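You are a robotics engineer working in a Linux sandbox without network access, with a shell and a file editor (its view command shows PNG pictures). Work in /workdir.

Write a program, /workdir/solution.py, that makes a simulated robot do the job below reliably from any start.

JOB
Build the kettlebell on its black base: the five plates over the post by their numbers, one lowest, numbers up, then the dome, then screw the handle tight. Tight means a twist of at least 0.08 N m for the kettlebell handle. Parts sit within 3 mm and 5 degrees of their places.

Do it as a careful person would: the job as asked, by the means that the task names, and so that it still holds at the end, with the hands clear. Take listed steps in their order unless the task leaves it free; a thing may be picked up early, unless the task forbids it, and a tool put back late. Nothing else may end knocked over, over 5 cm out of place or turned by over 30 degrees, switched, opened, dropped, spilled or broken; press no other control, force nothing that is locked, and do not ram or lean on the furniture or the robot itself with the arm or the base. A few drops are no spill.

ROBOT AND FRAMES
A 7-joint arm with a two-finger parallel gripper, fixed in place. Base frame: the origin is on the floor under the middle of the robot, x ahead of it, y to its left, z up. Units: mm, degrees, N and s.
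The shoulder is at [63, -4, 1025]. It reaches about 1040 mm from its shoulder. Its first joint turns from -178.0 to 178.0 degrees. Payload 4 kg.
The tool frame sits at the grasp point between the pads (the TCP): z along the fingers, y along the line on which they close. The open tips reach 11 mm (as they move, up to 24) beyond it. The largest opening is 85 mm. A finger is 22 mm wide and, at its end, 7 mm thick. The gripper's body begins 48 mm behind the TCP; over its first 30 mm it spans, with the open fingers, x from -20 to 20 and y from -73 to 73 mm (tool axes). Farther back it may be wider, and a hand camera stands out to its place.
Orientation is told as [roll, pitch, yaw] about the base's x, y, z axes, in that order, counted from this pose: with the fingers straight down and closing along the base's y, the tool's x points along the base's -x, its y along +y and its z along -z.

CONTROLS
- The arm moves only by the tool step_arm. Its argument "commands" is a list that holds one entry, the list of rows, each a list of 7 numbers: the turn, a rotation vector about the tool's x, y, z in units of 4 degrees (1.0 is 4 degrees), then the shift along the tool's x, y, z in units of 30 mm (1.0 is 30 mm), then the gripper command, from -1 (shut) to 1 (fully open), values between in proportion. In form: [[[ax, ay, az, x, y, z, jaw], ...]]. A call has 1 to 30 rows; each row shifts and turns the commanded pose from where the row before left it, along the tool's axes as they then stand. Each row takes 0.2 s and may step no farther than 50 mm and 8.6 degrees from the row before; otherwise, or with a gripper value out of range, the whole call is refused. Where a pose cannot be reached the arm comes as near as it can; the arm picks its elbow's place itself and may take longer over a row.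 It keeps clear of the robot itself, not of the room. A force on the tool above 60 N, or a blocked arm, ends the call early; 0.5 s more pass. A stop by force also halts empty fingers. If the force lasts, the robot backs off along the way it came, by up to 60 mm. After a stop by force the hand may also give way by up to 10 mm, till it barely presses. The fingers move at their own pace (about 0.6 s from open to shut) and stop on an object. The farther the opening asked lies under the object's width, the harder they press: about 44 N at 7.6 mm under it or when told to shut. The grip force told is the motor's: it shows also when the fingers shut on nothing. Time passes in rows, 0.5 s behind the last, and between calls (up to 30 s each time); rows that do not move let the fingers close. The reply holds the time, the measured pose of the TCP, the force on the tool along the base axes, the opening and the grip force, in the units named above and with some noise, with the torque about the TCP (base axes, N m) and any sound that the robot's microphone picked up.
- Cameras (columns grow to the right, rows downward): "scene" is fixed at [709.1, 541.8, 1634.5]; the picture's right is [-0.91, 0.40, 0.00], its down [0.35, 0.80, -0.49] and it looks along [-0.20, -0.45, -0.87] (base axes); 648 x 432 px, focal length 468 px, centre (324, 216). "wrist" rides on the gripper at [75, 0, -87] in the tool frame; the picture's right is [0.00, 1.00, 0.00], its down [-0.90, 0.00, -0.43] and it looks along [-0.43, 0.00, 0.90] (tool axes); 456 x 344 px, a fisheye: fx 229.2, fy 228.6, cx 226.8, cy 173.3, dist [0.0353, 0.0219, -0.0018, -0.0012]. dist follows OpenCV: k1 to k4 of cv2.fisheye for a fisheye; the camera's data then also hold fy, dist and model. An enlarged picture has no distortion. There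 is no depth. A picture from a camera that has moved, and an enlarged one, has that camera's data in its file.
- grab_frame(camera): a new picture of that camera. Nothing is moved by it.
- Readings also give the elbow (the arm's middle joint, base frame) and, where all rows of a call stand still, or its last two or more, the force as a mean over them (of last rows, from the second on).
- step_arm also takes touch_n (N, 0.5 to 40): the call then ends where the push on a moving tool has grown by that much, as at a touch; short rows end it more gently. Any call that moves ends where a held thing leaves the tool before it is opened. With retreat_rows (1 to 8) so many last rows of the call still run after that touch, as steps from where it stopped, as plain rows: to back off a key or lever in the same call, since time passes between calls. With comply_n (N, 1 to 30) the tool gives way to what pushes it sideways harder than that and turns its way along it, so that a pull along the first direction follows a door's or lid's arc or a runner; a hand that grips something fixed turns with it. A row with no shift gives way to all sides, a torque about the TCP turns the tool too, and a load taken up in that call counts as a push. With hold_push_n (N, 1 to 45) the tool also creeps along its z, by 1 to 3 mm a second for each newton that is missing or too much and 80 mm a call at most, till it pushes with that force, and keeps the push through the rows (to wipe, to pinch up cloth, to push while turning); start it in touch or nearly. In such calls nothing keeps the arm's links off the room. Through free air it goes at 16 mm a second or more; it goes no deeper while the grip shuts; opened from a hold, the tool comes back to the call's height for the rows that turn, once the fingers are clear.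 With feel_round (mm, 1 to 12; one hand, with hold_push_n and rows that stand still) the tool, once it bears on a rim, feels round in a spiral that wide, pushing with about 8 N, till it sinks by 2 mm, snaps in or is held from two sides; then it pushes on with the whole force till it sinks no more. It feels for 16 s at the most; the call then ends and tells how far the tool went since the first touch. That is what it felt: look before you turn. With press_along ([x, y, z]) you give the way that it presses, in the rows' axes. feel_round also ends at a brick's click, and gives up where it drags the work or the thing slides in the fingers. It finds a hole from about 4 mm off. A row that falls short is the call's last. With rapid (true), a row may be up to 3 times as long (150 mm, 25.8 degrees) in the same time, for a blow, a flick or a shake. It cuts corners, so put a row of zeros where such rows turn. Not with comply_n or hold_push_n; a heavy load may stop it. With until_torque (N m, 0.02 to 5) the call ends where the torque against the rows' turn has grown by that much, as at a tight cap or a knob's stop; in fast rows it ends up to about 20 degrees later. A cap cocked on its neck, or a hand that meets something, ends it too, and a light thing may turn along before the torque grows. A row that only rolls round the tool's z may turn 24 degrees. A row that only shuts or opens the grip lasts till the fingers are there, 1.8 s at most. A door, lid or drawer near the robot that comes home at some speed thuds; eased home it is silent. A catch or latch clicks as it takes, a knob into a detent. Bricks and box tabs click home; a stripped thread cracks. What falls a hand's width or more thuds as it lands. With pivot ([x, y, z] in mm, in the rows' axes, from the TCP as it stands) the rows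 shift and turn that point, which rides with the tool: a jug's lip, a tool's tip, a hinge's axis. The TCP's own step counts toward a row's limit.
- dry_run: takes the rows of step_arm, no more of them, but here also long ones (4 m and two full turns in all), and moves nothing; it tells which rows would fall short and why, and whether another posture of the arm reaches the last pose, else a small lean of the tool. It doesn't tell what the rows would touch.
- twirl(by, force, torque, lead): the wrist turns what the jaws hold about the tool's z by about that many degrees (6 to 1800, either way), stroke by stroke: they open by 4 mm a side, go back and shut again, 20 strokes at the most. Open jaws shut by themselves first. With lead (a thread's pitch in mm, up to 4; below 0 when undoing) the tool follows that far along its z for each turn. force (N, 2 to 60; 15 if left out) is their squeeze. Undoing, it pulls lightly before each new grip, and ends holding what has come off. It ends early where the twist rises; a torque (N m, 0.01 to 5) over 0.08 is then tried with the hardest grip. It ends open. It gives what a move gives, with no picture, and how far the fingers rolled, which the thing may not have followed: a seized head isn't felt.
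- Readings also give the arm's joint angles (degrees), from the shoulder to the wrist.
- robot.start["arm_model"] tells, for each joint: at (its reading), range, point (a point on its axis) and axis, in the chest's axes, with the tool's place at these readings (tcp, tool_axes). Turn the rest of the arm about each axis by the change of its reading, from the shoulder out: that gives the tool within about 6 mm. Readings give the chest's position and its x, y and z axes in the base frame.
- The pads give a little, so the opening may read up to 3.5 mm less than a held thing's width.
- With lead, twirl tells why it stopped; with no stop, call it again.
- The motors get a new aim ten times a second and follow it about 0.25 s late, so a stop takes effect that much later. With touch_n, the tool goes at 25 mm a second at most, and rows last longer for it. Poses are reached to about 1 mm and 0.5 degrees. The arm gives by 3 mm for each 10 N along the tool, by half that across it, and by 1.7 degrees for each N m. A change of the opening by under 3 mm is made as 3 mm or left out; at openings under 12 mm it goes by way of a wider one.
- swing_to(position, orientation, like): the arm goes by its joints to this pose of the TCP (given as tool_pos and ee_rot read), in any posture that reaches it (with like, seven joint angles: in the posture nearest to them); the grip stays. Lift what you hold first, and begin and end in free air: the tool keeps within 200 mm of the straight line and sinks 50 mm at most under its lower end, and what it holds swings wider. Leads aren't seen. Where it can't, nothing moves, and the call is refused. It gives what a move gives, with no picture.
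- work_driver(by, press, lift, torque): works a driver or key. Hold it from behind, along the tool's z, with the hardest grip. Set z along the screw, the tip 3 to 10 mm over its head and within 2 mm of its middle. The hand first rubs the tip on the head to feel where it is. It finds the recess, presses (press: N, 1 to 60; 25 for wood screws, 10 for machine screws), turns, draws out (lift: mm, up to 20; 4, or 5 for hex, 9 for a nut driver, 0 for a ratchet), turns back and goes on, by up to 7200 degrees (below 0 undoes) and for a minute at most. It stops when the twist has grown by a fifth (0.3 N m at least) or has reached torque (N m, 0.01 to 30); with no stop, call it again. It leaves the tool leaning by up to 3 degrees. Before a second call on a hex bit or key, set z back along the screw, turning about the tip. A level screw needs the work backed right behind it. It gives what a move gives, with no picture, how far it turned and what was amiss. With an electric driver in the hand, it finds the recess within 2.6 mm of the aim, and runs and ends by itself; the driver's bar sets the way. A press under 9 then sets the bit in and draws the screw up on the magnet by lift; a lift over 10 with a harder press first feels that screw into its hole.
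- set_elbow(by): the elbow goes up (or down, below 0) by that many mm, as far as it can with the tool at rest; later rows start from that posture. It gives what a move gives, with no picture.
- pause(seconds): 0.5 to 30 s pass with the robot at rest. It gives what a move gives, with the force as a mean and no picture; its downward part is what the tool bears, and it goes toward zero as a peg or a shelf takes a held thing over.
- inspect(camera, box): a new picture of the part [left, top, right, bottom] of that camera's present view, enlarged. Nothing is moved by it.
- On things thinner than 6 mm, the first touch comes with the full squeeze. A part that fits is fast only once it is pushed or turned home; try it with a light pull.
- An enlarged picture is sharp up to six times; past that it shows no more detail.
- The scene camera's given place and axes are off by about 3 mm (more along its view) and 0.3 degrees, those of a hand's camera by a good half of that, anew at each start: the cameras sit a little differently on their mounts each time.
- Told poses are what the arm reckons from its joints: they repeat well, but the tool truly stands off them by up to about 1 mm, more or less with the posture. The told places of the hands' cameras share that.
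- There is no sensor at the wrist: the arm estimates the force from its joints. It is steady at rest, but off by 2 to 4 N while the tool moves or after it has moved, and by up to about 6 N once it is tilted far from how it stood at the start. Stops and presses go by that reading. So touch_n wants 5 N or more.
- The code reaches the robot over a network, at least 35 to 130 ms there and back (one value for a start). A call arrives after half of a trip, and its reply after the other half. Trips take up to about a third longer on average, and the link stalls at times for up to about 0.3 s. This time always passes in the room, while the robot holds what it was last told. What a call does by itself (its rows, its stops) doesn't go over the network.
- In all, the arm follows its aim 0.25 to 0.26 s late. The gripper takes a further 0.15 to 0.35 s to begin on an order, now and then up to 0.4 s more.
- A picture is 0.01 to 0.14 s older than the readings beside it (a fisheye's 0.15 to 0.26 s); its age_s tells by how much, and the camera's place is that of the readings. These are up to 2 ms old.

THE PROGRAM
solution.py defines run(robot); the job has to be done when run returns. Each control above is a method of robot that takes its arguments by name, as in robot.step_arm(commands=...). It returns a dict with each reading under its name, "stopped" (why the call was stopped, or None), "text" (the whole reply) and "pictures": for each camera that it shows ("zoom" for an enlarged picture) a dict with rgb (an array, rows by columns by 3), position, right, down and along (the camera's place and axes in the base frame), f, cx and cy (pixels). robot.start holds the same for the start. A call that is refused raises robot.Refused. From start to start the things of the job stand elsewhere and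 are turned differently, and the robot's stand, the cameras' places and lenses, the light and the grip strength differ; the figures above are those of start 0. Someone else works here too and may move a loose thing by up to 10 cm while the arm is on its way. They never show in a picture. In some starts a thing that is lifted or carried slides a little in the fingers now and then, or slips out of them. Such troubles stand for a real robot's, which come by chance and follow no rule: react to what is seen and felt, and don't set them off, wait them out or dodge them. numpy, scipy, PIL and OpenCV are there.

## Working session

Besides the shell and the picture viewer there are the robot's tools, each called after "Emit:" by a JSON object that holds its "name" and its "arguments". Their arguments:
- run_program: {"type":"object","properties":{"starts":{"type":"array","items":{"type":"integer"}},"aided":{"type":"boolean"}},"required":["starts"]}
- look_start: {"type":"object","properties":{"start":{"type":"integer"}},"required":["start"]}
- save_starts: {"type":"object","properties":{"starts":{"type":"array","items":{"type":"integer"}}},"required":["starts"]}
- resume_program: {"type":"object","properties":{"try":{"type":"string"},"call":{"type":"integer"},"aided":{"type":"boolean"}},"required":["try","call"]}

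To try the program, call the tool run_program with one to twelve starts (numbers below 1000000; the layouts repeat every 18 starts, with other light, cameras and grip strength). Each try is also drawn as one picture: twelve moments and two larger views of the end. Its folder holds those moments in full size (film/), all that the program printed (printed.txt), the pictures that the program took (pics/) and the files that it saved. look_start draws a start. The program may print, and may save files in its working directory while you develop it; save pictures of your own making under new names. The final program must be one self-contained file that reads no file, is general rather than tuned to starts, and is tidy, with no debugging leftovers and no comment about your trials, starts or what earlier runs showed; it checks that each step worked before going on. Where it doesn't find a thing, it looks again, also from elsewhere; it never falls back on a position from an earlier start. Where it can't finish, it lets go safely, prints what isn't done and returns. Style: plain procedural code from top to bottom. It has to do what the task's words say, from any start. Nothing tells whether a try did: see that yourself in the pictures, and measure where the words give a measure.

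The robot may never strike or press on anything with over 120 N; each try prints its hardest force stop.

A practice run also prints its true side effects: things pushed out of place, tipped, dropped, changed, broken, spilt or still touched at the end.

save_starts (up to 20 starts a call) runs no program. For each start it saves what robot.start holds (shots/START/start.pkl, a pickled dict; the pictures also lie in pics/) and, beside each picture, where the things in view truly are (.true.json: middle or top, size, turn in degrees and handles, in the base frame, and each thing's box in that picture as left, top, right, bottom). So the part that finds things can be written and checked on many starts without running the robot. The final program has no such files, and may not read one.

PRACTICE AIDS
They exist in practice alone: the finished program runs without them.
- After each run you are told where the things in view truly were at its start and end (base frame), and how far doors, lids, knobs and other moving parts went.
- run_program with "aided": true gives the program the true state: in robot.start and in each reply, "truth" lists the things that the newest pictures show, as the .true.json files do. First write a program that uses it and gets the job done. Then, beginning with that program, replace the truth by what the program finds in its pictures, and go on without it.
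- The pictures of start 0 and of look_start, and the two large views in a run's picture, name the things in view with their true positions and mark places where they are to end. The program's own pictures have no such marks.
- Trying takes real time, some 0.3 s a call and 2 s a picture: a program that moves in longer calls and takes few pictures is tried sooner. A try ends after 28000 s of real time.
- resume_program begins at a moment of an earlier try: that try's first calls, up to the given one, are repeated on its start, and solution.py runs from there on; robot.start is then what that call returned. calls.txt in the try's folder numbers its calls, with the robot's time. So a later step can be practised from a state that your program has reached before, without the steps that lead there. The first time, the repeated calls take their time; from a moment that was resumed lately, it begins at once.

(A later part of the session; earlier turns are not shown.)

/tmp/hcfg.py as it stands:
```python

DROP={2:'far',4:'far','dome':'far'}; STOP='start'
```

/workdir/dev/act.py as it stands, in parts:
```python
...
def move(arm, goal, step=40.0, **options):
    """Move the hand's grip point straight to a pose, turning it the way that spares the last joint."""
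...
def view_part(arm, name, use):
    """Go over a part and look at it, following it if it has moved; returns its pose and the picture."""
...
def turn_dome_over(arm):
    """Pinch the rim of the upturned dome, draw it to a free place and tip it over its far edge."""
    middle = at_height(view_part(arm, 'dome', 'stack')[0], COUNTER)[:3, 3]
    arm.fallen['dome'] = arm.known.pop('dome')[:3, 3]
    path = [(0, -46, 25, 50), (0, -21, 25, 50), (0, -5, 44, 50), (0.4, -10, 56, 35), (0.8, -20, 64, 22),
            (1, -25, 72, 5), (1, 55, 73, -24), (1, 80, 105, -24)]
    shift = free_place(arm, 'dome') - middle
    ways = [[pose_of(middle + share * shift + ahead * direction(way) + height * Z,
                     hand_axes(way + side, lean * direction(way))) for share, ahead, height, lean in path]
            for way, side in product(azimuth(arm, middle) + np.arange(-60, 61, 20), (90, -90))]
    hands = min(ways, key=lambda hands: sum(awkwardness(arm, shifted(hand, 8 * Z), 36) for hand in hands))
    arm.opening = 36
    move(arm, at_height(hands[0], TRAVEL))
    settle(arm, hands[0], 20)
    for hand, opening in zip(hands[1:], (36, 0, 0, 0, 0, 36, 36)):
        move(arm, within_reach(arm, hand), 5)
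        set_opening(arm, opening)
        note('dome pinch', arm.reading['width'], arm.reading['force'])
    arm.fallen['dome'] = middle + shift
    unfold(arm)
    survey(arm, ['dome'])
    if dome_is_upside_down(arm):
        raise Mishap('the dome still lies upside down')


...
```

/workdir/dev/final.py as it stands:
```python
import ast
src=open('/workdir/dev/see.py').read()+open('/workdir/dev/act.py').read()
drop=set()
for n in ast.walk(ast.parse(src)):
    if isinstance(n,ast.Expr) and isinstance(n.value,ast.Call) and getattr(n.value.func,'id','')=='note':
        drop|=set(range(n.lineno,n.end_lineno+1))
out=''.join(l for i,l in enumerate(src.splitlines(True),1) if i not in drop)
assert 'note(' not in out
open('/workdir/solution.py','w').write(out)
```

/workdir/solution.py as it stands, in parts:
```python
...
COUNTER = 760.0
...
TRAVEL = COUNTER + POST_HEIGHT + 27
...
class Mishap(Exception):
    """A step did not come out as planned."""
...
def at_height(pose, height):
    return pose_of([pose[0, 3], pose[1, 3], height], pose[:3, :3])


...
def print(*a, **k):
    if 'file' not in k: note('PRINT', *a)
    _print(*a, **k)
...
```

```bash
cd /workdir; cat runs/048_start174/printed.txt | tail -30; echo -----; tail -70 runs/048_start174/notes.txt | cut -c1-200; cat dev/harness.py; cat dev/hb.sh
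```

```text
stack plate 2: dropped
stack plate 4: dropped
put on the dome: dropped
put on the dome: dome is no longer where it was
put on the dome: dome is no longer where it was
put on the dome: dome is no longer where it was
put on the dome: dome is no longer where it was
put on the dome: dome is no longer where it was
put on the dome: dome is no longer where it was
Not done: put on the dome, start the handle on its thread, screw the handle tight, move the hand clear
-----
517.1 #98 search dome 0.46 [798. 501. 765.]
517.1 #100 lead dome [503. -51. 775.] True 0.0 None
523.8 #102 search dome 0.41 [ 767. -224.  765.]
523.8 #104 lead dome [483.  -7. 796.] True 0.54 (array([463.3,  26.1, 851.7]), 53)
530.5 #106 search dome 0.47 [ 753. -210.  765.]
530.5 #108 lead dome [503. -51. 775.] True 0.69 (array([527.4, -41.2, 858. ]), 51)
530.5 #109 lead dome [391. -27. 796.] True 0.0 None
530.5 #110 lead dome [527. -43. 870.] True 0.67 (array([529.8, -40.7, 866.2]), 53)
538.2 #111 look dome 25 0.42 (array([491.2, -53.7, 755.2]), 2)
538.2 #112 look dome 120 0.44 (array([497.8, -53.2, 760.6]), 3)
538.2 #112 PRINT put on the dome: dome is no longer where it was
543.6 #114 search dome 0.0 None
543.6 #116 lead dome [511. -35. 802.] True 0.45 (array([517. , -36.7, 784.4]), 55)
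543.6 #117 lead dome [335.  29. 876.] True 0.43 (array([295.5,  29.8, 852.5]), 72)
543.6 #118 lead dome [503. -23. 876.] True 0.49 (array([493.8, -26.3, 781. ]), 62)
551.8 #120 search dome 0.39 [787. 504. 765.]
551.8 #122 lead dome [503. -51. 775.] True 0.0 None
559.8 #124 search dome 0.41 [ 759. -246.  765.]
559.8 #126 lead dome [483.  -7. 796.] True 0.53 (array([463.9,  25.6, 851. ]), 53)
566.5 #128 search dome 0.49 [503. -54. 765.]
566.5 #130 lead dome [503. -51. 775.] True 0.74 (array([526.9, -41.2, 856.5]), 51)
566.5 #131 lead dome [519. -39. 870.] True 0.69 (array([524.5, -42.1, 864.7]), 46)
573.6 #132 look dome 25 0.47 (array([491. , -53.1, 756. ]), 4)
573.6 #133 look dome 120 0.45 (array([499.1, -52.8, 763. ]), 4)
573.6 #133 PRINT put on the dome: dome is no longer where it was
578.9 #135 search dome 0.0 None
578.9 #137 lead dome [503. -47. 786.] True 0.44 (array([517. , -36.6, 785.5]), 55)
578.9 #138 lead dome [335.  29. 876.] True 0.43 (array([315.9,  30.1, 778.7]), 51)
578.9 #139 lead dome [503. -23. 876.] True 0.41 (array([492.2, -27.5, 876.9]), 68)
587.3 #141 search dome 0.44 [797. 501. 765.]
587.3 #143 lead dome [503. -51. 775.] True 0.49 (array([504.9, -56.1, 780.4]), 16)
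595.3 #145 search dome 0.42 [ 767. -224.  765.]
595.3 #147 lead dome [483.  -7. 796.] True 0.54 (array([481.2,  -4.2, 805.2]), 48)
601.8 #149 search dome 0.46 [503. -53. 765.]
601.8 #151 lead dome [503. -51. 775.] True 0.71 (array([526.5, -41.6, 855.6]), 50)
601.8 #152 lead dome [519. -39. 870.] True 0.6 (array([529.3, -40.8, 862.9]), 52)
609.2 #153 look dome 25 0.45 (array([491.3, -53.7, 754.9]), 3)
609.2 #154 look dome 120 0.48 (array([500.2, -52.7, 764.1]), 4)
609.2 #154 PRINT put on the dome: dome is no longer where it was
614.5 #156 search dome 0.0 None
614.5 #158 lead dome [503. -47. 786.] True 0.45 (array([517.4, -36.8, 784. ]), 55)
614.5 #159 lead dome [335.  29. 876.] True 0.46 (array([297.8,  31.9, 861.5]), 72)
614.5 #160 lead dome [487. -11. 876.] True 0.41 (array([473.9, -14.5, 796.8]), 60)
622.9 #162 search dome 0.46 [797. 501. 765.]
622.9 #164 lead dome [503. -55. 775.] True 0.0 None
631.1 #166 search dome 0.44 [ 761. -247.  765.]
631.1 #168 lead dome [483.  -7. 796.] True 0.52 (array([481.8,  -4.6, 804.7]), 48)
637.7 #170 search dome 0.48 [503. -53. 765.]
637.7 #172 lead dome [503. -51. 775.] True 0.68 (array([528.5, -40.6, 861.4]), 52)
637.7 #173 lead dome [519. -39. 870.] True 0.67 (array([529.3, -40.4, 864.2]), 52)
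645.0 #174 look dome 25 0.44 (array([491.5, -54.2, 754.9]), 2)
645.0 #175 look dome 120 0.46 (array([499. , -52.9, 762.4]), 4)
645.0 #175 PRINT put on the dome: dome is no longer where it was
650.2 #177 search dome 0.0 None
650.2 #179 lead dome [335.  29. 876.] True 0.45 (array([316.9,  32.4, 797.7]), 52)
650.2 #180 lead dome [511. -35. 802.] True 0.46 (array([517.6, -36.6, 783.7]), 55)
650.2 #181 lead dome [503. -23. 876.] True 0.39 (array([517.1, -36.3, 784.6]), 55)
658.5 #183 search dome 0.44 [799. 500. 765.]
658.5 #185 lead dome [503. -55. 775.] True 0.0 None
666.4 #187 search dome 0.45 [ 761. -246.  765.]
666.4 #189 lead dome [483.  -7. 796.] True 0.51 (array([481.7,  -5.1, 803.6]), 48)
672.8 #191 search dome 0.48 [503. -53. 765.]
672.8 #193 lead dome [507. -47. 786.] True 0.68 (array([528.1, -40.7, 858. ]), 51)
672.8 #194 lead dome [391. -23. 796.] True 0.0 None
672.8 #195 lead dome [519. -39. 870.] True 0.64 (array([529.9, -40.2, 864.9]), 53)
680.7 #196 look dome 25 0.42 (array([495.5, -53.6, 760. ]), 1)
680.7 #197 look dome 120 0.46 (array([499.1, -52.7, 763.5]), 4)
680.7 #197 PRINT put on the dome: dome is no longer where it was
682.6 #197 FAILED put on the dome
682.6 #197 PRINT Not done: put on the dome, start the handle on its thread, screw the handle tight, move the hand clear


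# DEV: let go of each part once near the post
_move = move
_H = SimpleNamespace(done=set(), rng=None, want=DROP)
def move(arm, goal, step=40.0, **options):
    h = arm.held
    if h and h.name in _H.want and h.name not in _H.done and h.use in ('stack', 'screw') and 'base' in arm.known:
        here, post = hand_pose(arm), post_top(arm)
        if np.linalg.norm((goal[:3, 3] - post)[:2]) < 20 and np.linalg.norm((here[:3, 3] - post)[:2]) > 60:
            if _H.rng is None: _H.rng = np.random.default_rng(int(arm.lens['rgb'].sum()) % 100003)
            _H.done.add(h.name)
            w = _H.want[h.name]
            back = unit((here[:3, 3] - goal[:3, 3]) * [1, 1, 0])
            if w == 'window':
                d, back = 30, (goal @ h.inside)[:3, 0] * _H.rng.choice([-1, 1])
            elif w == 'far':
                d, back = _H.rng.uniform(35, 75), direction(_H.rng.uniform(-50, 50))
            else:
                d = _H.rng.uniform(*w)
            _move(arm, within_reach(arm, shifted(goal, d * back)), step)
            lost = middle_of(h.name, held_pose(arm))
            set_opening(arm, h.opening + 6)
            _move(arm, within_reach(arm, shifted(hand_pose(arm), 40 * Z)), 20)
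            r = arm.robot.pause(seconds=1)
            r = arm.robot.grab_frame(camera='scene')
            tn = {1: 'red', 2: 'orange', 3: 'yellow', 4: 'green', 5: 'blue'}[h.name] + ' weight plate' if h.name in PLATE_RADIUS else 'kettlebell ' + h.name
            t = {t['name']: t for t in r.get('truth') or []}.get(tn)
            note('DROP', h.name, 'd', round(d), t and (np.round(np.array(t['centre']) - [*post[:2], COUNTER]).tolist(), 'tilt', t['tilt'], 'yaw', t['yaw']))
            arm.fallen[h.name] = lost
            raise Mishap('dropped')
    return _move(arm, goal, step, **options)
_attempt = attempt
def attempt(arm, task, step, *a):
    if task.startswith(STOP): return False
    ok = _attempt(arm, task, step, *a)
    if not ok: note('FAILED', task)
    return ok
TRIES = 7
cd /workdir && printf "\n%s\n" "$1" > /tmp/hcfg.py && cat dev/see.py dev/act.py dev/log.py /tmp/hcfg.py dev/harness.py > solution.py && python -c "import solution"
```

View /workdir/runs/048_start166/film.png

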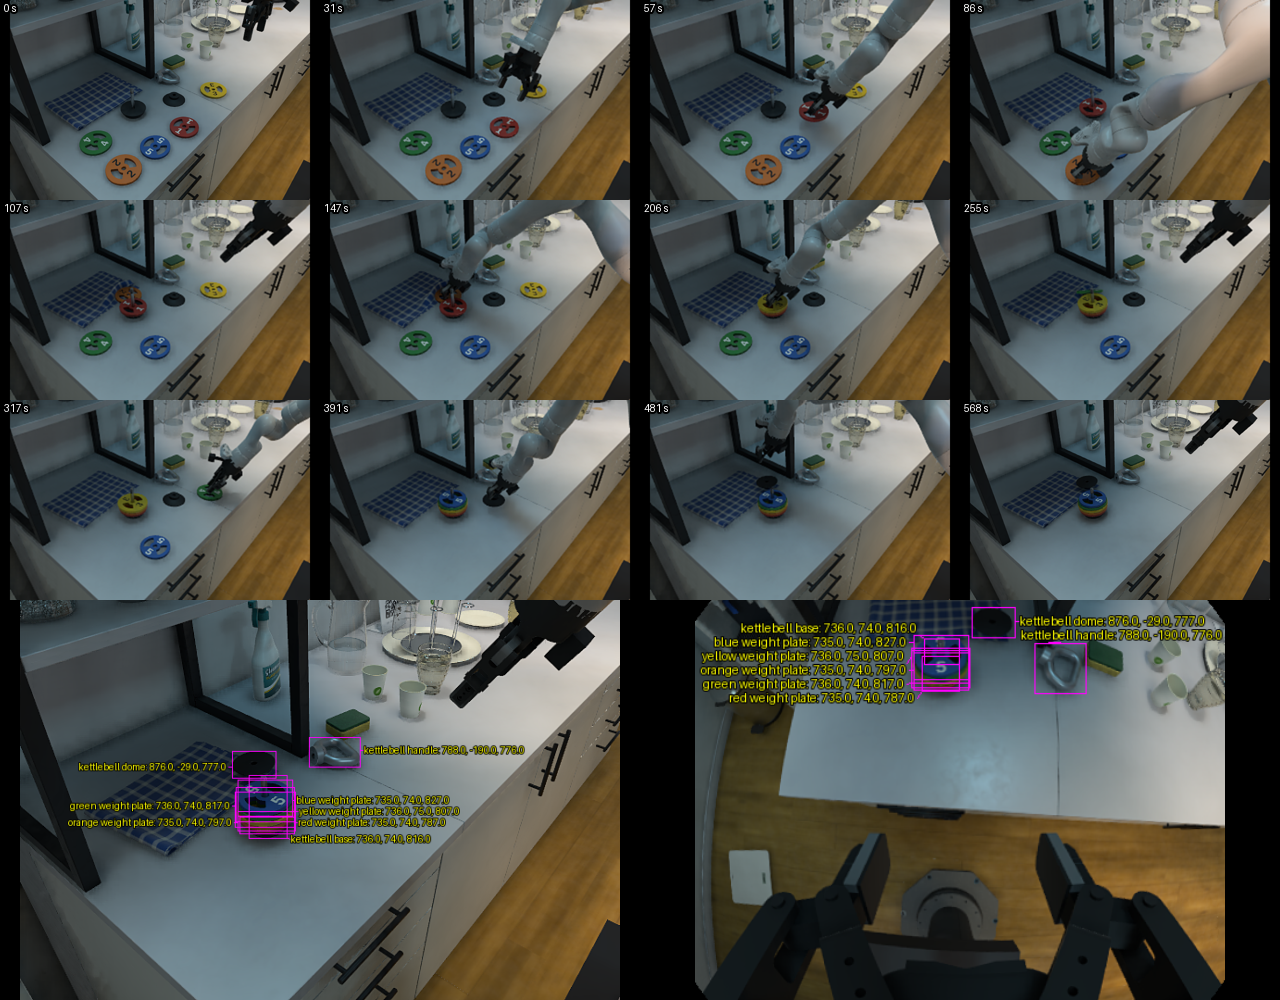

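View /workdir/runs/048_start174/film.png

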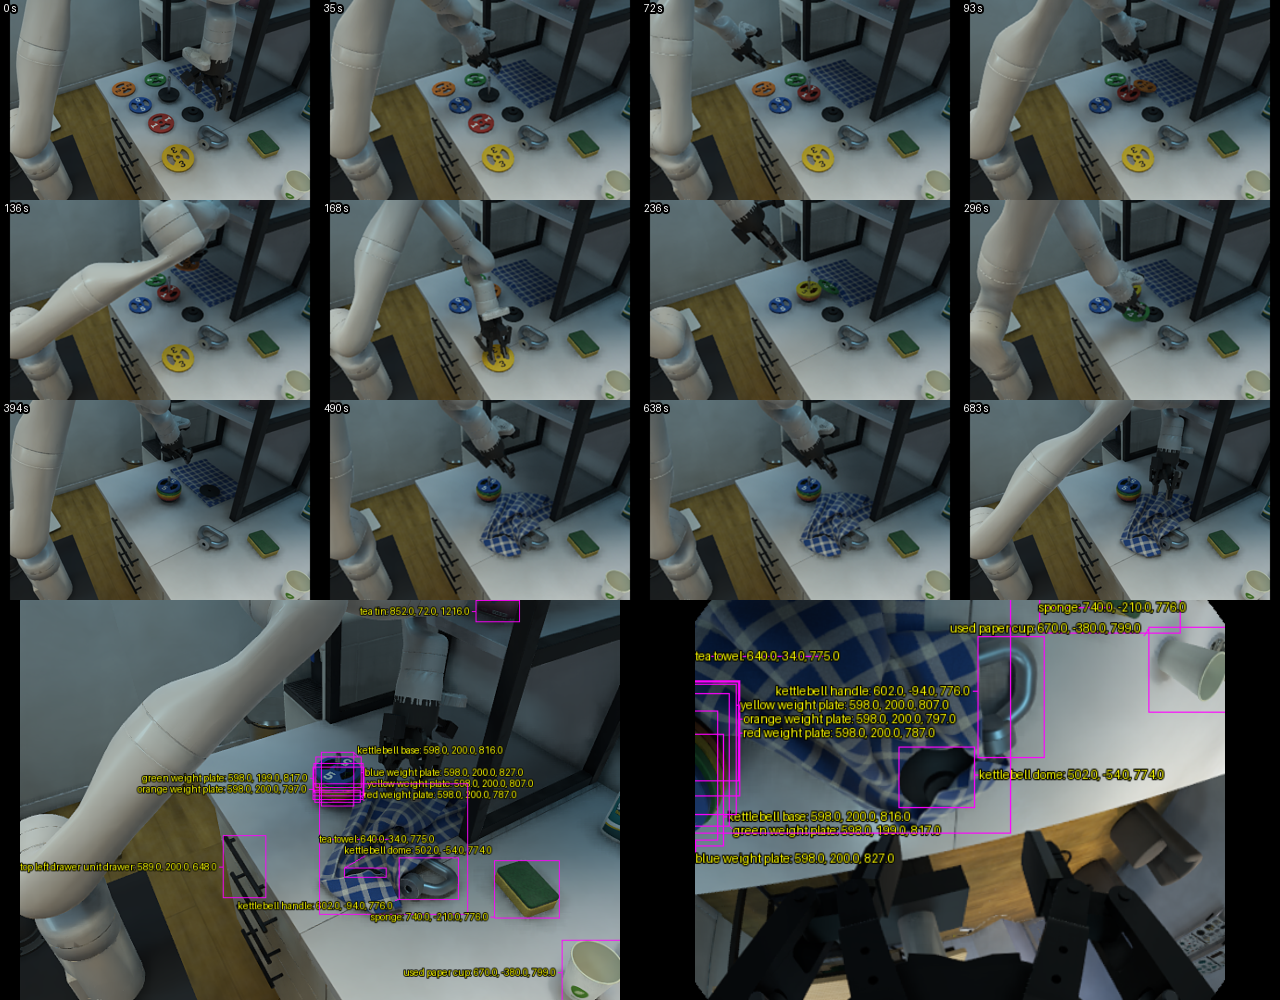

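```bash
cd /workdir; grep -n -E "DROP|dome pinch" runs/048_start174/notes.txt | cut -c1-200; grep -n -A8 "DROP dome" runs/048_start174/notes.txt | cut -c1-200; grep -l "dome pinch" runs/*/notes.txt | while read f; do echo $f; grep -B1 -m1 "dome pinch" $f | head -1 | cut -c1-160; grep -m1 " stack base" $f | cut -c1-100; done
```

```text
41: 93.4 #17 DROP 2 d 45 ([93.0, 6.0, 25.0], 'tilt', 17, 'yaw', 115.0)
87:215.8 #38 DROP 4 d 48 ([95.0, -18.0, 33.0], 'tilt', 31, 'yaw', 105.0)
139:392.7 #60 DROP dome d 47 ([165.0, -84.0, 16.0], 'tilt', 178, 'yaw', -41.0)
146:418.8 #67 dome pinch 36.4 [-0.8, 2.6, -0.6]
147:426.7 #67 dome pinch 14.4 [-3.4, 2.7, -2.4]
148:435.4 #67 dome pinch 14.4 [0.7, 4.2, -6.8]
149:444.4 #67 dome pinch 13.7 [-1.0, 6.2, -2.4]
150:449.5 #67 dome pinch 13.0 [0.1, 3.3, -5.1]
151:455.4 #67 dome pinch 36.0 [0.0, -0.2, -0.4]
152:459.1 #67 dome pinch 35.6 [-2.0, -0.5, -2.2]
139:392.7 #60 DROP dome d 47 ([165.0, -84.0, 16.0], 'tilt', 178, 'yaw', -41.0)
140-392.7 #60 PRINT put on the dome: dropped
141-399.4 #62 search dome 0.45 [786. 120. 765.]
142-399.4 #64 lead dome [777. 117. 775.] True 0.76 (array([764.3, 117.5, 791.8]), 0)
143-399.4 #65 lead dome [737. 113. 802.] True 0.73 (array([763.4, 117.4, 792.7]), 1)
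144-399.4 #66 lead dome [713. 113. 870.] True 0.56 (array([726.6, 115.4, 830.4]), 8)
145-408.1 #67 look dome 25 0.87 (array([763.3, 117.9, 793.3]), 1)
146-418.8 #67 dome pinch 36.4 [-0.8, 2.6, -0.6]
147-426.7 #67 dome pinch 14.4 [-3.4, 2.7, -2.4]
runs/024_start82/notes.txt
278.9 #5 look dome 25 0.95 (array([ 6.577e+02, -6.000e-01,  7.884e+02]), 5)
runs/025_start83/notes.txt
234.0 #5 look dome 25 0.98 (array([675.5, -45.9, 789.3]), 3)
runs/026_start83/notes.txt
234.1 #5 look dome 25 0.96 (array([675.5, -46. , 789.8]), 5)
runs/027_start82/notes.txt
295.3 #13 look dome 25 0.95 (array([ 6.577e+02, -5.000e-01,  7.876e+02]), 4)
runs/028_start82/notes.txt
295.8 #13 look dome 25 0.95 (array([657.3,  -1.2, 788.2]), 5)
runs/029_start83/notes.txt
234.5 #5 look dome 25 0.99 (array([675.8, -45.6, 789.8]), 4)
runs/030_start83/notes.txt
233.9 #5 look dome 25 0.96 (array([675.8, -45.7, 789.8]), 5)
runs/031_start82/notes.txt
294.8 #12 look dome 25 0.93 (array([ 6.576e+02, -7.000e-01,  7.883e+02]), 5)
runs/032_start83/notes.txt
244.2 #5 TRUE [656. -36. 785.] ([675.0, -45.0, 773.0], 180)
runs/033_start83/notes.txt
246.0 #5 TRUE [655. -37. 785.] ([675.0, -45.0, 773.0], 180)
runs/034_start82/notes.txt
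296.3 #13 look dome 25 0.94 (array([657.3,  -1.1, 788.2]), 4)
runs/035_start82/notes.txt
296.9 #13 look dome 25 0.94 (array([ 6.576e+02, -6.000e-01,  7.883e+02]), 5)
runs/036_start83/notes.txt
234.5 #5 look dome 25 0.99 (array([675.9, -45.1, 790.2]), 4)
runs/048_start171/notes.txt
395.1 #72 look dome 25 0.82 (array([736.2, 154.6, 789.6]), 4)
 37.9 #10 stack base [624.8  79.7 760.2] 760.0 [624.3  79.2 873. ]
runs/048_start174/notes.txt
408.1 #67 look dome 25 0.87 (array([763.3, 117.9, 793.3]), 1)
 35.0 #7 stack base [598.4 200.1 759.5] 760.0 [598.1 200.4 873. ]
```

```bash
cd /workdir; cp dev/act.py dev/act_v8.py; python - <<'E'
p='dev/act.py'; s=open(p).read()
old='''    middle = at_height(view_part(arm, 'dome', 'stack')[0], COUNTER)[:3, 3]
'''
new='''    if arm.known['dome'][0, 3] > arm.far_side + 10:
        raise Mishap('the dome lies upside down where there is no room to turn it over')
    middle = at_height(view_part(arm, 'dome', 'stack')[0], COUNTER)[:3, 3]
'''
assert s.count(old)==1; s=s.replace(old,new)
old='''    arm.opening = 36
    move(arm, at_height(hands[0], TRAVEL))
'''
new='''    arm.opening = 36
    arm.blocked += hands[:2]
    move(arm, at_height(hands[0], TRAVEL))
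'''
assert s.count(old)==1; s=s.replace(old,new)
open(p,'w').write(s)
E
python dev/final.py; awk 'length>120' solution.py | wc -l; wc -l solution.py; python -c "import solution; print('ok')"; python -m pyflakes solution.py 2>&1 | head; grep -n -i -E "note\(|truth|open\(|pickle|DEV|start [0-9]|trial" solution.py | head; diff dev/final_v1.py solution.py
```

```text
0
1497 solution.py
ok
python3.13: No module named pyflakes
339c339
<     return 0 if face[8:-8, 8:-8].std((0, 1)).max() < 0.1 else None
---
>     return 0 if face[8:-8, 8:-8].std((0, 1)).max() < 0.2 else None
505a506,519
> def overreach(arm, pose):
>     """How far each ball of the hand's body, the wrist last, stands out beyond the far side of the work."""
>     return place(pose, BODY_BALLS[:, :3])[:, 0] + BODY_BALLS[:, 3] - arm.far_side
> 
> 
> def roomy_heading(arm, point, heading):
>     """The heading for a leaning hand over a point, turned outward till its wrist keeps off the furniture behind."""
>     outward = azimuth(arm, point)
>     for eased in outward + np.linspace(wrap(heading - outward), 0, 19):
>         if overreach(arm, leaning_hand(point, eased))[-1] < 0:
>             break
>     return eased
> 
> 
833,834c847
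<     beyond = np.max(place(pose, BODY_BALLS[:, :3])[:, 0] + BODY_BALLS[:, 3]) - arm.far_side
<     slant = np.linalg.norm(lean)
---
>     beyond, slant = overreach(arm, pose), np.linalg.norm(lean)
837c850
<             + 5 * max(0, beyond) + UNREACHABLE * (not possible))
---
>             + 5 * max(0, beyond.max()) + 700 * (beyond[-1] > 5) + UNREACHABLE * (not possible))
855c868,869
<         view = leaning_hand([*last[:2], max(TRAVEL, last[2] + 85)], heading_and_lean(grip.pose)[0])
---
>         heading = roomy_heading(arm, last, heading_and_lean(grip.pose)[0])
>         view = leaning_hand([*last[:2], max(TRAVEL, last[2] + 85)], heading)
1056a1071,1072
>     if arm.known['dome'][0, 3] > arm.far_side + 10:
>         raise Mishap('the dome lies upside down where there is no room to turn it over')
1066a1083
>     arm.blocked += hands[:2]
1095c1112
<     carry(arm, hand_for(arm, side, outward + to_post - np.clip(to_post, -55, 55)))
---
>     carry(arm, hand_for(arm, side, roomy_heading(arm, side, outward + to_post - np.clip(to_post, -55, 55))))
```

```bash
cd /workdir; sed -n 108,463p dev/see.py
```

```text
def tilt_of(pose):
    return float(np.degrees(np.arccos(np.clip(pose[2, 2], -1, 1))))


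# ---------------------------------------------------------------- outlines of the parts

def arc(radius, height, first=0, last=360):
    return [radius * direction(a) + height * Z for a in np.linspace(first, last, 61)]


def edge(line, tube=0.0, wall=0.0, gap=4.0):
    """Rows of point, tangent, tube radius and wall height along a line that has the material on its left."""
    line = np.asarray(line, float)
    run = np.r_[0, np.cumsum(np.linalg.norm(np.diff(line, axis=0), axis=1))]
    marks = np.linspace(0, run[-1], max(2, round(run[-1] / gap)) + 1)
    ends = np.stack([np.interp(marks, run, line[:, k]) for k in range(3)], 1)
    rows = np.c_[(ends[1:] + ends[:-1]) / 2, unit(np.diff(ends, axis=0)), np.tile([tube, wall], (len(marks) - 1, 1))]
    return np.r_[rows, rows * [1, 1, 1, 1, 1, 1, -1, 1]] if tube else rows


@lru_cache
def shape_of(name):
    """The edges of a part in its own axes."""
    if name in PLATE_RADIUS:
        parts = [edge(arc(PLATE_RADIUS[name], 9.3), wall=8.6), edge(arc(6.6, 8.5, 360, 0), wall=7)]
        for a in (0, 180):
            parts += [edge(arc(39, 10, a + 36, a - 36), wall=10), edge(arc(17, 10, a - 34, a + 34), wall=10),
                      edge([r * direction(a - 41) + 10 * Z for r in (36, 20)], wall=10),
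                      edge([r * direction(a + 41) + 10 * Z for r in (20, 36)], wall=10)]
    elif name == 'dome':
        parts = [edge(arc(46, 1)), edge(arc(6.7, DOME_HEIGHT, 360, 0), wall=DOME_HEIGHT, gap=2)]
    elif name == 'base':
        parts = [edge(arc(48, BASE_HEIGHT))]
    else:
        ring = [(x, 0, z) for x, z in HANDLE_LINE] + [(-x, 0, z) for x, z in HANDLE_LINE[-2::-1]]
        parts = [edge(ring, tube=TUBE_RADIUS), edge([(0, 0, 1), (0, 0, 16)], tube=21, gap=2),
                 edge(arc(21, 0), gap=3), edge(arc(21, 17), gap=3)]
    return np.vstack(parts)


def spine_of(pose):
    """Points along the middle of the handle's tube."""
    shape = shape_of('handle')
    return place(pose, shape[shape[:, 6] == TUBE_RADIUS, :3])


def behind_tube(spine, eye, points, radius):
    """Which points are seen in line with the handle's tube."""
    reach = spine - eye
    return np.max((unit(points - eye) @ reach.T) ** 2 - np.sum(reach ** 2, 1), axis=-1) > -radius ** 2


def outline(name, pose, eye, girth=1.0):
    """The points of a part's outline as seen from the eye, their tangents and their normals across the view."""
    shape = shape_of(name)
    points, along, up = place(pose, shape[:, :3]), shape[:, 3:6] @ pose[:3, :3].T, pose[:3, 2]
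    view = unit(points - eye)
    facing = np.sum(np.cross(along, up) * view, 1)
    across = np.cross(along, view)
    seen = np.linalg.norm(across, axis=1) > 0.5
    across = unit(across)
    lower_edge = (facing < 0) & ((name != 'dome') | (view @ up < -0.88))
    rim = points + girth * shape[:, 6:7] * across - np.outer(shape[:, 7] * lower_edge, up)
    if name != 'handle':
        return rim[seen], along[seen], across[seen]
    ends = ~seen & (shape[:, 6] == TUBE_RADIUS)
    seen &= (shape[:, 6] != 0) | (facing < 0) | ((shape[:, 2] == 0) & (view @ up > 0))
    rim, along, across = [rim[seen]], [along[seen]], [across[seen]]
    for point, sight in zip(points[ends][::2], view[ends][::2]):
        first = unit(np.cross(sight, pose[:3, 1]))
        spokes = np.array(arc(1, 0))[::3, :2] @ [first, np.cross(sight, first)]
        rim.append(point + girth * TUBE_RADIUS * spokes)
        along.append(np.cross(sight, spokes))
        across.append(spokes)
    rim, along, across = np.vstack(rim), np.vstack(along), np.vstack(across)
    seen = ~behind_tube(spine_of(pose), eye, rim, girth * TUBE_RADIUS - 0.4)
    return rim[seen], along[seen], across[seen]


# ---------------------------------------------------------------- pictures

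def project(cam, points):
    """The pixels at which points appear in a picture."""
    d = np.asarray(points, float) - cam['position']
    x, y, z = d @ cam['right'], d @ cam['down'], d @ cam['along']
    if cam.get('model') == 'fisheye':
        r = np.hypot(x, y) + 1e-9
        angle = np.arctan2(r, z)
        scale = angle * np.polyval([*cam['dist'][::-1], 1], angle ** 2) / r
    else:
        scale = 1 / np.maximum(z, 1e-3)
    return np.stack([cam['f'] * x * scale + cam['cx'], cam.get('fy', cam['f']) * y * scale + cam['cy']], -1)


def in_view(cam, points):
    """Which points lie inside the picture and are not behind the gripper."""
    uv = project(cam, points)
    inside = np.all((uv > 2) & (uv < np.array(cam['rgb'].shape[1::-1]) - 3), axis=-1)
    to_tool = np.linalg.inv(cam['tool'])
    eye, local = place(to_tool, cam['position']), place(to_tool, points)
    for x in (13, -13):
        share = (eye[0] - x) / np.maximum(eye[0] - local[..., 0], 1e-3)
        y, z = (eye[k] + share * (local[..., k] - eye[k]) for k in (1, 2))
        finger = (np.abs(y) > cam['width'] / 2 - 2) & (np.abs(y) < cam['width'] / 2 + 16 + np.maximum(0, 10 - z))
        inside &= ~((share < 1.1) & ((finger & (z < 27)) | (z < -52)))
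    if 'tube' in cam:
        inside &= ~behind_tube(cam['tube'], cam['position'], points, TUBE_RADIUS + 3)
    return inside


def colours(cam, points):
    """The logarithm of the picture's colours at a grid of points in space."""
    uv = project(cam, points).astype(np.float32)
    return cv2.remap(cam['log'], uv[..., 0], uv[..., 1], cv2.INTER_LINEAR, borderMode=cv2.BORDER_REPLICATE)


def edge_field(cam, name, corner, far_corner):
    """The directions of edges on a level plane in 1 mm cells, as complex numbers of twice their angle."""
    gx, gy = np.meshgrid(np.arange(corner[0], far_corner[0]), np.arange(corner[1], far_corner[1]))
    plane = np.dstack([gx, gy, np.full(gx.shape, corner[2])])
    flat, valid = cv2.GaussianBlur(colours(cam, plane), (0, 0), 0.8), in_view(cam, plane)
    if not valid.any():
        return np.zeros(gx.shape, np.complex64)
    field = np.sum((np.gradient(flat, axis=1) + 1j * np.gradient(flat, axis=0)) ** 2, 2)
    field = field / (np.abs(field) + 12 * np.median(np.abs(field[valid])) + 1e-9)
    if name == 'handle':
        contrast = flat - np.median(flat[valid], axis=0)
        other = (np.ptp(contrast, axis=2) > 0.65) | (contrast.mean(2) < -1.0)
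        valid &= cv2.dilate(other.astype(np.uint8), np.ones((9, 9))) == 0
    elif name == 'dome':
        contrast = flat - np.percentile(flat[valid], 70, axis=0)
        black = (np.ptp(contrast, axis=2) < 0.45) & (contrast.mean(2) < -0.7)
        valid &= cv2.dilate(cv2.erode(black.astype(np.uint8), np.ones((5, 5))), np.ones((13, 13))) > 0
    field = cv2.GaussianBlur(np.dstack([field.real, field.imag]) * valid[..., None], (0, 0), 2.2)
    return field @ np.array([1, -1j], np.complex64)


def rough_poses(cam, name, rests, low, high):
    """Scores and poses, best first, of a part with its middle between two corners, judged by the run of edges."""
    eye, corner = cam['position'], np.array([low[0] - 100, low[1] - 100, middle_of(name, rests[0])[2]])
    field = edge_field(cam, name, corner, np.add(high, 100))
    xs, ys = np.arange(low[0], high[0], 4.0), np.arange(low[1], high[1], 4.0)
    centre, found = np.array([xs.mean(), ys.mean(), 0]), []
    for rest in rests:
        span = 360 if tilt_of(rest) > 1 else 1 if name in ('base', 'dome') else 180
        rest = shifted(rest, -middle_of(name, rest) * [1, 1, 0])
        poses = [pose_of(centre, turn(Z, yaw)) @ rest for yaw in range(0, span, 10)]
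        poses = [pose for pose in poses if name != 'dome' or unit(eye - pose[:3, 3]) @ pose[:3, 2] > 0.4]
        scores = np.zeros((len(poses), len(ys), len(xs)), np.float32)
        for score, pose in zip(scores, poses):
            lines = [outline(name, pose, eye, girth) for girth in ((1, 0.3) if name == 'handle' else (1,))]
            lines = np.vstack([np.c_[points - centre, tangents] for points, tangents, _ in lines])
            for x, y, z, tx, ty, tz in lines[np.linspace(0, len(lines) - 1, 80).astype(int)]:
                scale = (eye[2] - corner[2]) / (eye[2] - z)
                dx, dy = xs[None] + x - eye[0], ys[:, None] + y - eye[1]
                normal = 1j * tx - ty + ((1j * dx - dy) * tz / (eye[2] - z) if abs(tz) > 0.3 else 0)
                col = np.clip(eye[0] + scale * dx - corner[0] + 0.5, 0, field.shape[1] - 1).astype(int)
                row = np.clip(eye[1] + scale * dy - corner[1] + 0.5, 0, field.shape[0] - 1).astype(int)
                score += (field[row, col] * (normal / (np.abs(normal) + 1e-6)) ** 2).real / 80
        for _ in range(6 if poses else 0):
            k, j, i = np.unravel_index(np.argmax(scores), scores.shape)
            found.append((scores[k, j, i], shifted(poses[k], [xs[i], ys[j], 0] - centre)))
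            scores[:, np.hypot(xs[None] - xs[i], ys[:, None] - ys[j]) < 12] = -np.inf
    return sorted(found, key=lambda lead: -lead[0])


def edge_strengths(cam, points, along, across, span):
    """Offsets across an outline, and how surely a sharp edge runs along it at each offset (0 to 1)."""
    pixel = np.median(np.linalg.norm(points - cam['position'], axis=1)) / cam['f']
    offsets = np.arange(-span - 5 * pixel, span + 5 * pixel, 0.5 * pixel)
    line = points[:, None] + offsets[:, None] * across[:, None]
    strips = np.array([colours(cam, line + t * along[:, None]) for t in np.linspace(-2.2, 2.2, 7)])
    slope = np.gradient(strips.mean(0), 0.5 * pixel, axis=1)
    strength = np.linalg.norm(slope - median_filter(slope, (1, 25, 1), mode='nearest'), axis=2)
    slant = np.linalg.norm(strips[4:].mean(0) - strips[:3].mean(0), axis=2) / 2.9
    peak = (strength > np.roll(strength, 1, 1)) & (strength >= np.roll(strength, -1, 1))
    floor = 5 * np.percentile(strength, 40) + 1e-6
    return offsets, peak * strength ** 2 / (strength ** 2 + (1.5 * slant) ** 2 + floor ** 2), max(1.0, 1.2 * pixel)


def fit(cams, name, pose, rise=0.0, lean=0.0, start=4.0):
    """Draw a pose onto the edges in the pictures; returns it and the share of its outline that lies on edges.

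    rise (mm) and lean (degrees) tell how far its height and its tilt may be in doubt.
    """
    first, share = pose, 0.0
    doubt = np.array([30, 30, rise, *np.radians([lean, lean, 30])]) + 1e-5
    for spread in [start, start, 0.7 * start, 0.5 * start, 0.35 * start, 0.9, 0.7, 0.5, 0.5]:
        rows, gaps, weights, hits = [], [], [], []
        for cam in cams:
            points, along, across = outline(name, pose, cam['position'])
            seen = in_view(cam, points)
            if seen.mean() < 0.25:
                return pose, 0.0
            offsets, strength, slack = edge_strengths(cam, points[seen], along[seen], across[seen], 2.5 * spread + 2)
            pull = strength ** 2 * np.exp(-0.5 * (offsets / spread) ** 2)
            total = pull.sum(1)
            gaps.append(pull @ offsets / (total + 1e-9))
            weights.append(total / (total + 0.1))
            hits.append(np.max(strength * (np.abs(offsets) < slack), axis=1))
            rows.append(np.c_[across, np.cross(points - pose[:3, 3], across)][seen])
        rows, gaps, weights = np.vstack(rows), np.concatenate(gaps), np.concatenate(weights)
        share = float(np.mean(np.concatenate(hits)))
        moved = np.r_[pose[:3, 3] - first[:3, 3], Rotation.from_matrix(pose[:3, :3] @ first[:3, :3].T).as_rotvec()]
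        prior = spread ** 2 / doubt ** 2
        change = np.linalg.solve((rows.T * weights) @ rows + np.diag(prior), rows.T @ (weights * gaps) - prior * moved)
        pose = pose_of(pose[:3, 3] + change[:3], Rotation.from_rotvec(change[3:]).as_matrix() @ pose[:3, :3])
    return pose, share


def best_fit(cams, name, pose, **doubts):
    """The better of a fit that keeps to near edges and one that reaches farther."""
    return max((fit(cams, name, pose, start=start, **doubts) for start in (1.5, 4.5)), key=lambda found: found[1])


def read_number(cam, pose):
    """The number printed on a plate, 0 if its upper face is blank, or None."""
    x, y = np.meshgrid(np.arange(-12, 12.1, 0.5), np.arange(16, 46.1, 0.5))
    face = sum(colours(cam, place(pose, np.dstack([side * x, -side * y, np.full(x.shape, PLATE_HEIGHT)])))
               for side in (1, -1)) / 2
    match = {}
    for number, strokes in DIGIT_STROKES.items():
        drawn = np.zeros(x.shape, np.float32)
        cv2.polylines(drawn, [np.int32((np.array(strokes) + [12, -16]) * 2)], False, 1, 7)
        drawn = cv2.GaussianBlur(drawn, (0, 0), 1.5)[2:-2, 2:-2]
        match[number] = np.abs(cv2.matchTemplate(face.sum(2), drawn, cv2.TM_CCOEFF_NORMED)).max()
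    number = max(match, key=match.get)
    if match[number] > 0.7:
        return number
    return 0 if face[8:-8, 8:-8].std((0, 1)).max() < 0.2 else None


def resting(name, height=COUNTER):
    """The ways in which a part may rest on a level top."""
    if name == 'handle':
        return [pose_of((height + LYING_HUB_HEIGHT) * Z, turn(X, LYING_TILT)), pose_of(height * Z)]
    return [pose_of(height * Z)]


def lowest_point(name, pose):
    shape = shape_of(name)
    return np.min(place(pose, shape[:, :3] - shape[:, 7:] * Z)[:, 2] - np.abs(shape[:, 6]))


def highest_point(name, pose):
    shape = shape_of(name)
    return COUNTER + POST_HEIGHT if name == 'base' else np.max(place(pose, shape[:, :3])[:, 2] + np.abs(shape[:, 6]))


def propped(name, rest, tilts, height):
    """Poses tilted from a way of resting, as if the part leant on something, with its lowest point at a height."""
    spins = [0] if name == 'dome' else range(0, 360, 24) if tilt_of(rest) > 1 else range(0, 180, 20)
    poses = [pose_of(np.zeros(3), turn(X, tilt) @ turn(Z, spin) @ rest[:3, :3]) for tilt, spin in product(tilts, spins)]
    return [shifted(pose, (height - lowest_point(name, pose)) * Z) for pose in poses]


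def fallen_poses(name, seat):
    """The ways in which a fallen part may lie or lean, on the counter or on a stack with its top at a height."""
    ways = resting(name)
    return (ways + propped(name, ways[0], (14, 30, 46, 62), COUNTER) + resting(name, seat)
            + propped(name, ways[-1], (22,) if name == 'handle' else (50, 66), seat))


def rotation_between(a, b):
    """The least turn that takes one unit vector to another."""
    return turn(unit(np.cross(a, b)), np.degrees(np.arccos(np.clip(a @ b, -1, 1))))


def levelled(name, pose):
    """The nearest pose in which a part rests level on the counter."""
    ways = resting(name)
    if name == 'handle':
        ways.append(ways[0] @ pose_of(np.zeros(3), turn(Z, 180)))
    rest = max(ways, key=lambda way: way[2, :3] @ pose[2, :3])
    level = pose_of(rest[:3, 3], rotation_between(pose[:3, :3] @ rest[2, :3], Z) @ pose[:3, :3])
    return shifted(level, (middle_of(name, pose) - middle_of(name, level)) * [1, 1, 0])


def lies_level(name, pose):
    level = levelled(name, pose)
    return level[2, :3] @ pose[2, :3] > np.cos(np.radians(5)) and abs(level[2, 3] - pose[2, 3]) < 5


def middle_of(name, pose):
    return place(pose, (50 if name == 'handle' else 5) * Z)


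def looks_right(cam, name, pose):
    """Whether the surface inside an outline is that of the part: by its number, or else by its colour."""
    number = name in PLATE_RADIUS and read_number(cam, pose)
    if number:
        return number == name
    ring = np.array(arc(75, 0) + arc(100, 0)) + [*middle_of(name, pose)[:2], COUNTER]
    tube = [(side * x, 0, z) for x, z in HANDLE_LINE for side in (1, -1)]
    body = place(pose, {'handle': tube, 'dome': arc(36, 6), 'base': arc(36, BASE_HEIGHT)}.get(name, arc(44, 10)))
    body, ring = body[in_view(cam, body)], ring[in_view(cam, ring)]
    if len(body) < 4 or len(ring) < 4:
        return False
    contrast = colours(cam, body[None])[0] - np.percentile(colours(cam, ring[None])[0], 70, axis=0)
    tint = contrast @ [direction(angle) for angle in (0, 120, 240)]
    shade, vivid = contrast.mean(1), np.linalg.norm(tint, axis=1)
    if name in PLATE_RADIUS:
        hue = bearing(np.median(tint, axis=0))
        nearest = min(PLATE_HUE, key=lambda other: abs(wrap(hue - PLATE_HUE[other])))
        return name == nearest and np.percentile(vivid, 25) > 0.3
    if name == 'handle':
        return np.median(vivid) < 0.58 and np.median(shade) > -0.95
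    return np.percentile(vivid, 70) < 0.4 and np.percentile(shade, 70) < -0.7


def likely_poses(cam, name, rests, low, high):
    return [lead for lead in rough_poses(cam, name, rests, low, high) if looks_right(cam, name, lead[1])]


def spot(cam, name, rests, low, high, loose=False):
    """The best fit of a part between two corners in one picture, and its share; (None, 0) if it isn't there."""
    best = None, 0.0
    for _, pose in (likely_poses if loose else rough_poses)(cam, name, rests, low, high)[:12 if loose else 6]:
        pose, share = fit([cam], name, pose, rise=8 if loose else 0.3, lean=8 * loose)
        if share > best[1] and looks_right(cam, name, pose):
            best = pose, share
        if best[1] > 0.8:
            break
    return best


def find_tip(cam, middle, held=None):
    """The middle of the post's bright tip near a point at its height, or None.

    With held (name and pose of a part in the hand) it is sought through that part's hole.
    """
    x, y = np.meshgrid(*[np.arange(-20, 20.1, 0.25)] * 2)
    points = middle + np.dstack([x, y, 0 * x])
    window = np.hypot(x, y) < 8.5
    if held:
        to_part = np.linalg.inv(held[1])
        eye, local = place(to_part, cam['position']), place(to_part, points)
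        window = np.ones(x.shape, bool)
        for level in (0, DOME_HEIGHT) if held[0] == 'dome' else (1.5, 8.5):
            crossing = eye + (local - eye) * ((level - eye[2]) / (local[..., 2:] - eye[2]))
            window &= np.linalg.norm(crossing[..., :2], axis=2) < 6.3
    if window.sum() < 600:
        return None
    shine = np.exp(colours(cam, points).min(2))
    shine = np.minimum(shine, np.percentile(shine[window], 60 if held else 90))
    shine = (shine - shine[window].mean()) * window
    disc = (np.hypot(x, y) < 5.1)[60:-60, 60:-60].astype(np.float32)
    overlap = cv2.filter2D(window.astype(np.float32), -1, disc).clip(0, window.sum())
    match = cv2.filter2D(shine.astype(np.float32), -1, disc) / np.sqrt(
        (overlap * (1 - overlap / window.sum()) + 1) * np.sum(shine ** 2) + 1e-9)
    match[overlap < 150] = 0
    best = np.unravel_index(np.argmax(match), match.shape)
    note('tip', round(float(match[best]), 2))
    return points[best] if match[best] > (0.53 if held else 0.7) else None
```

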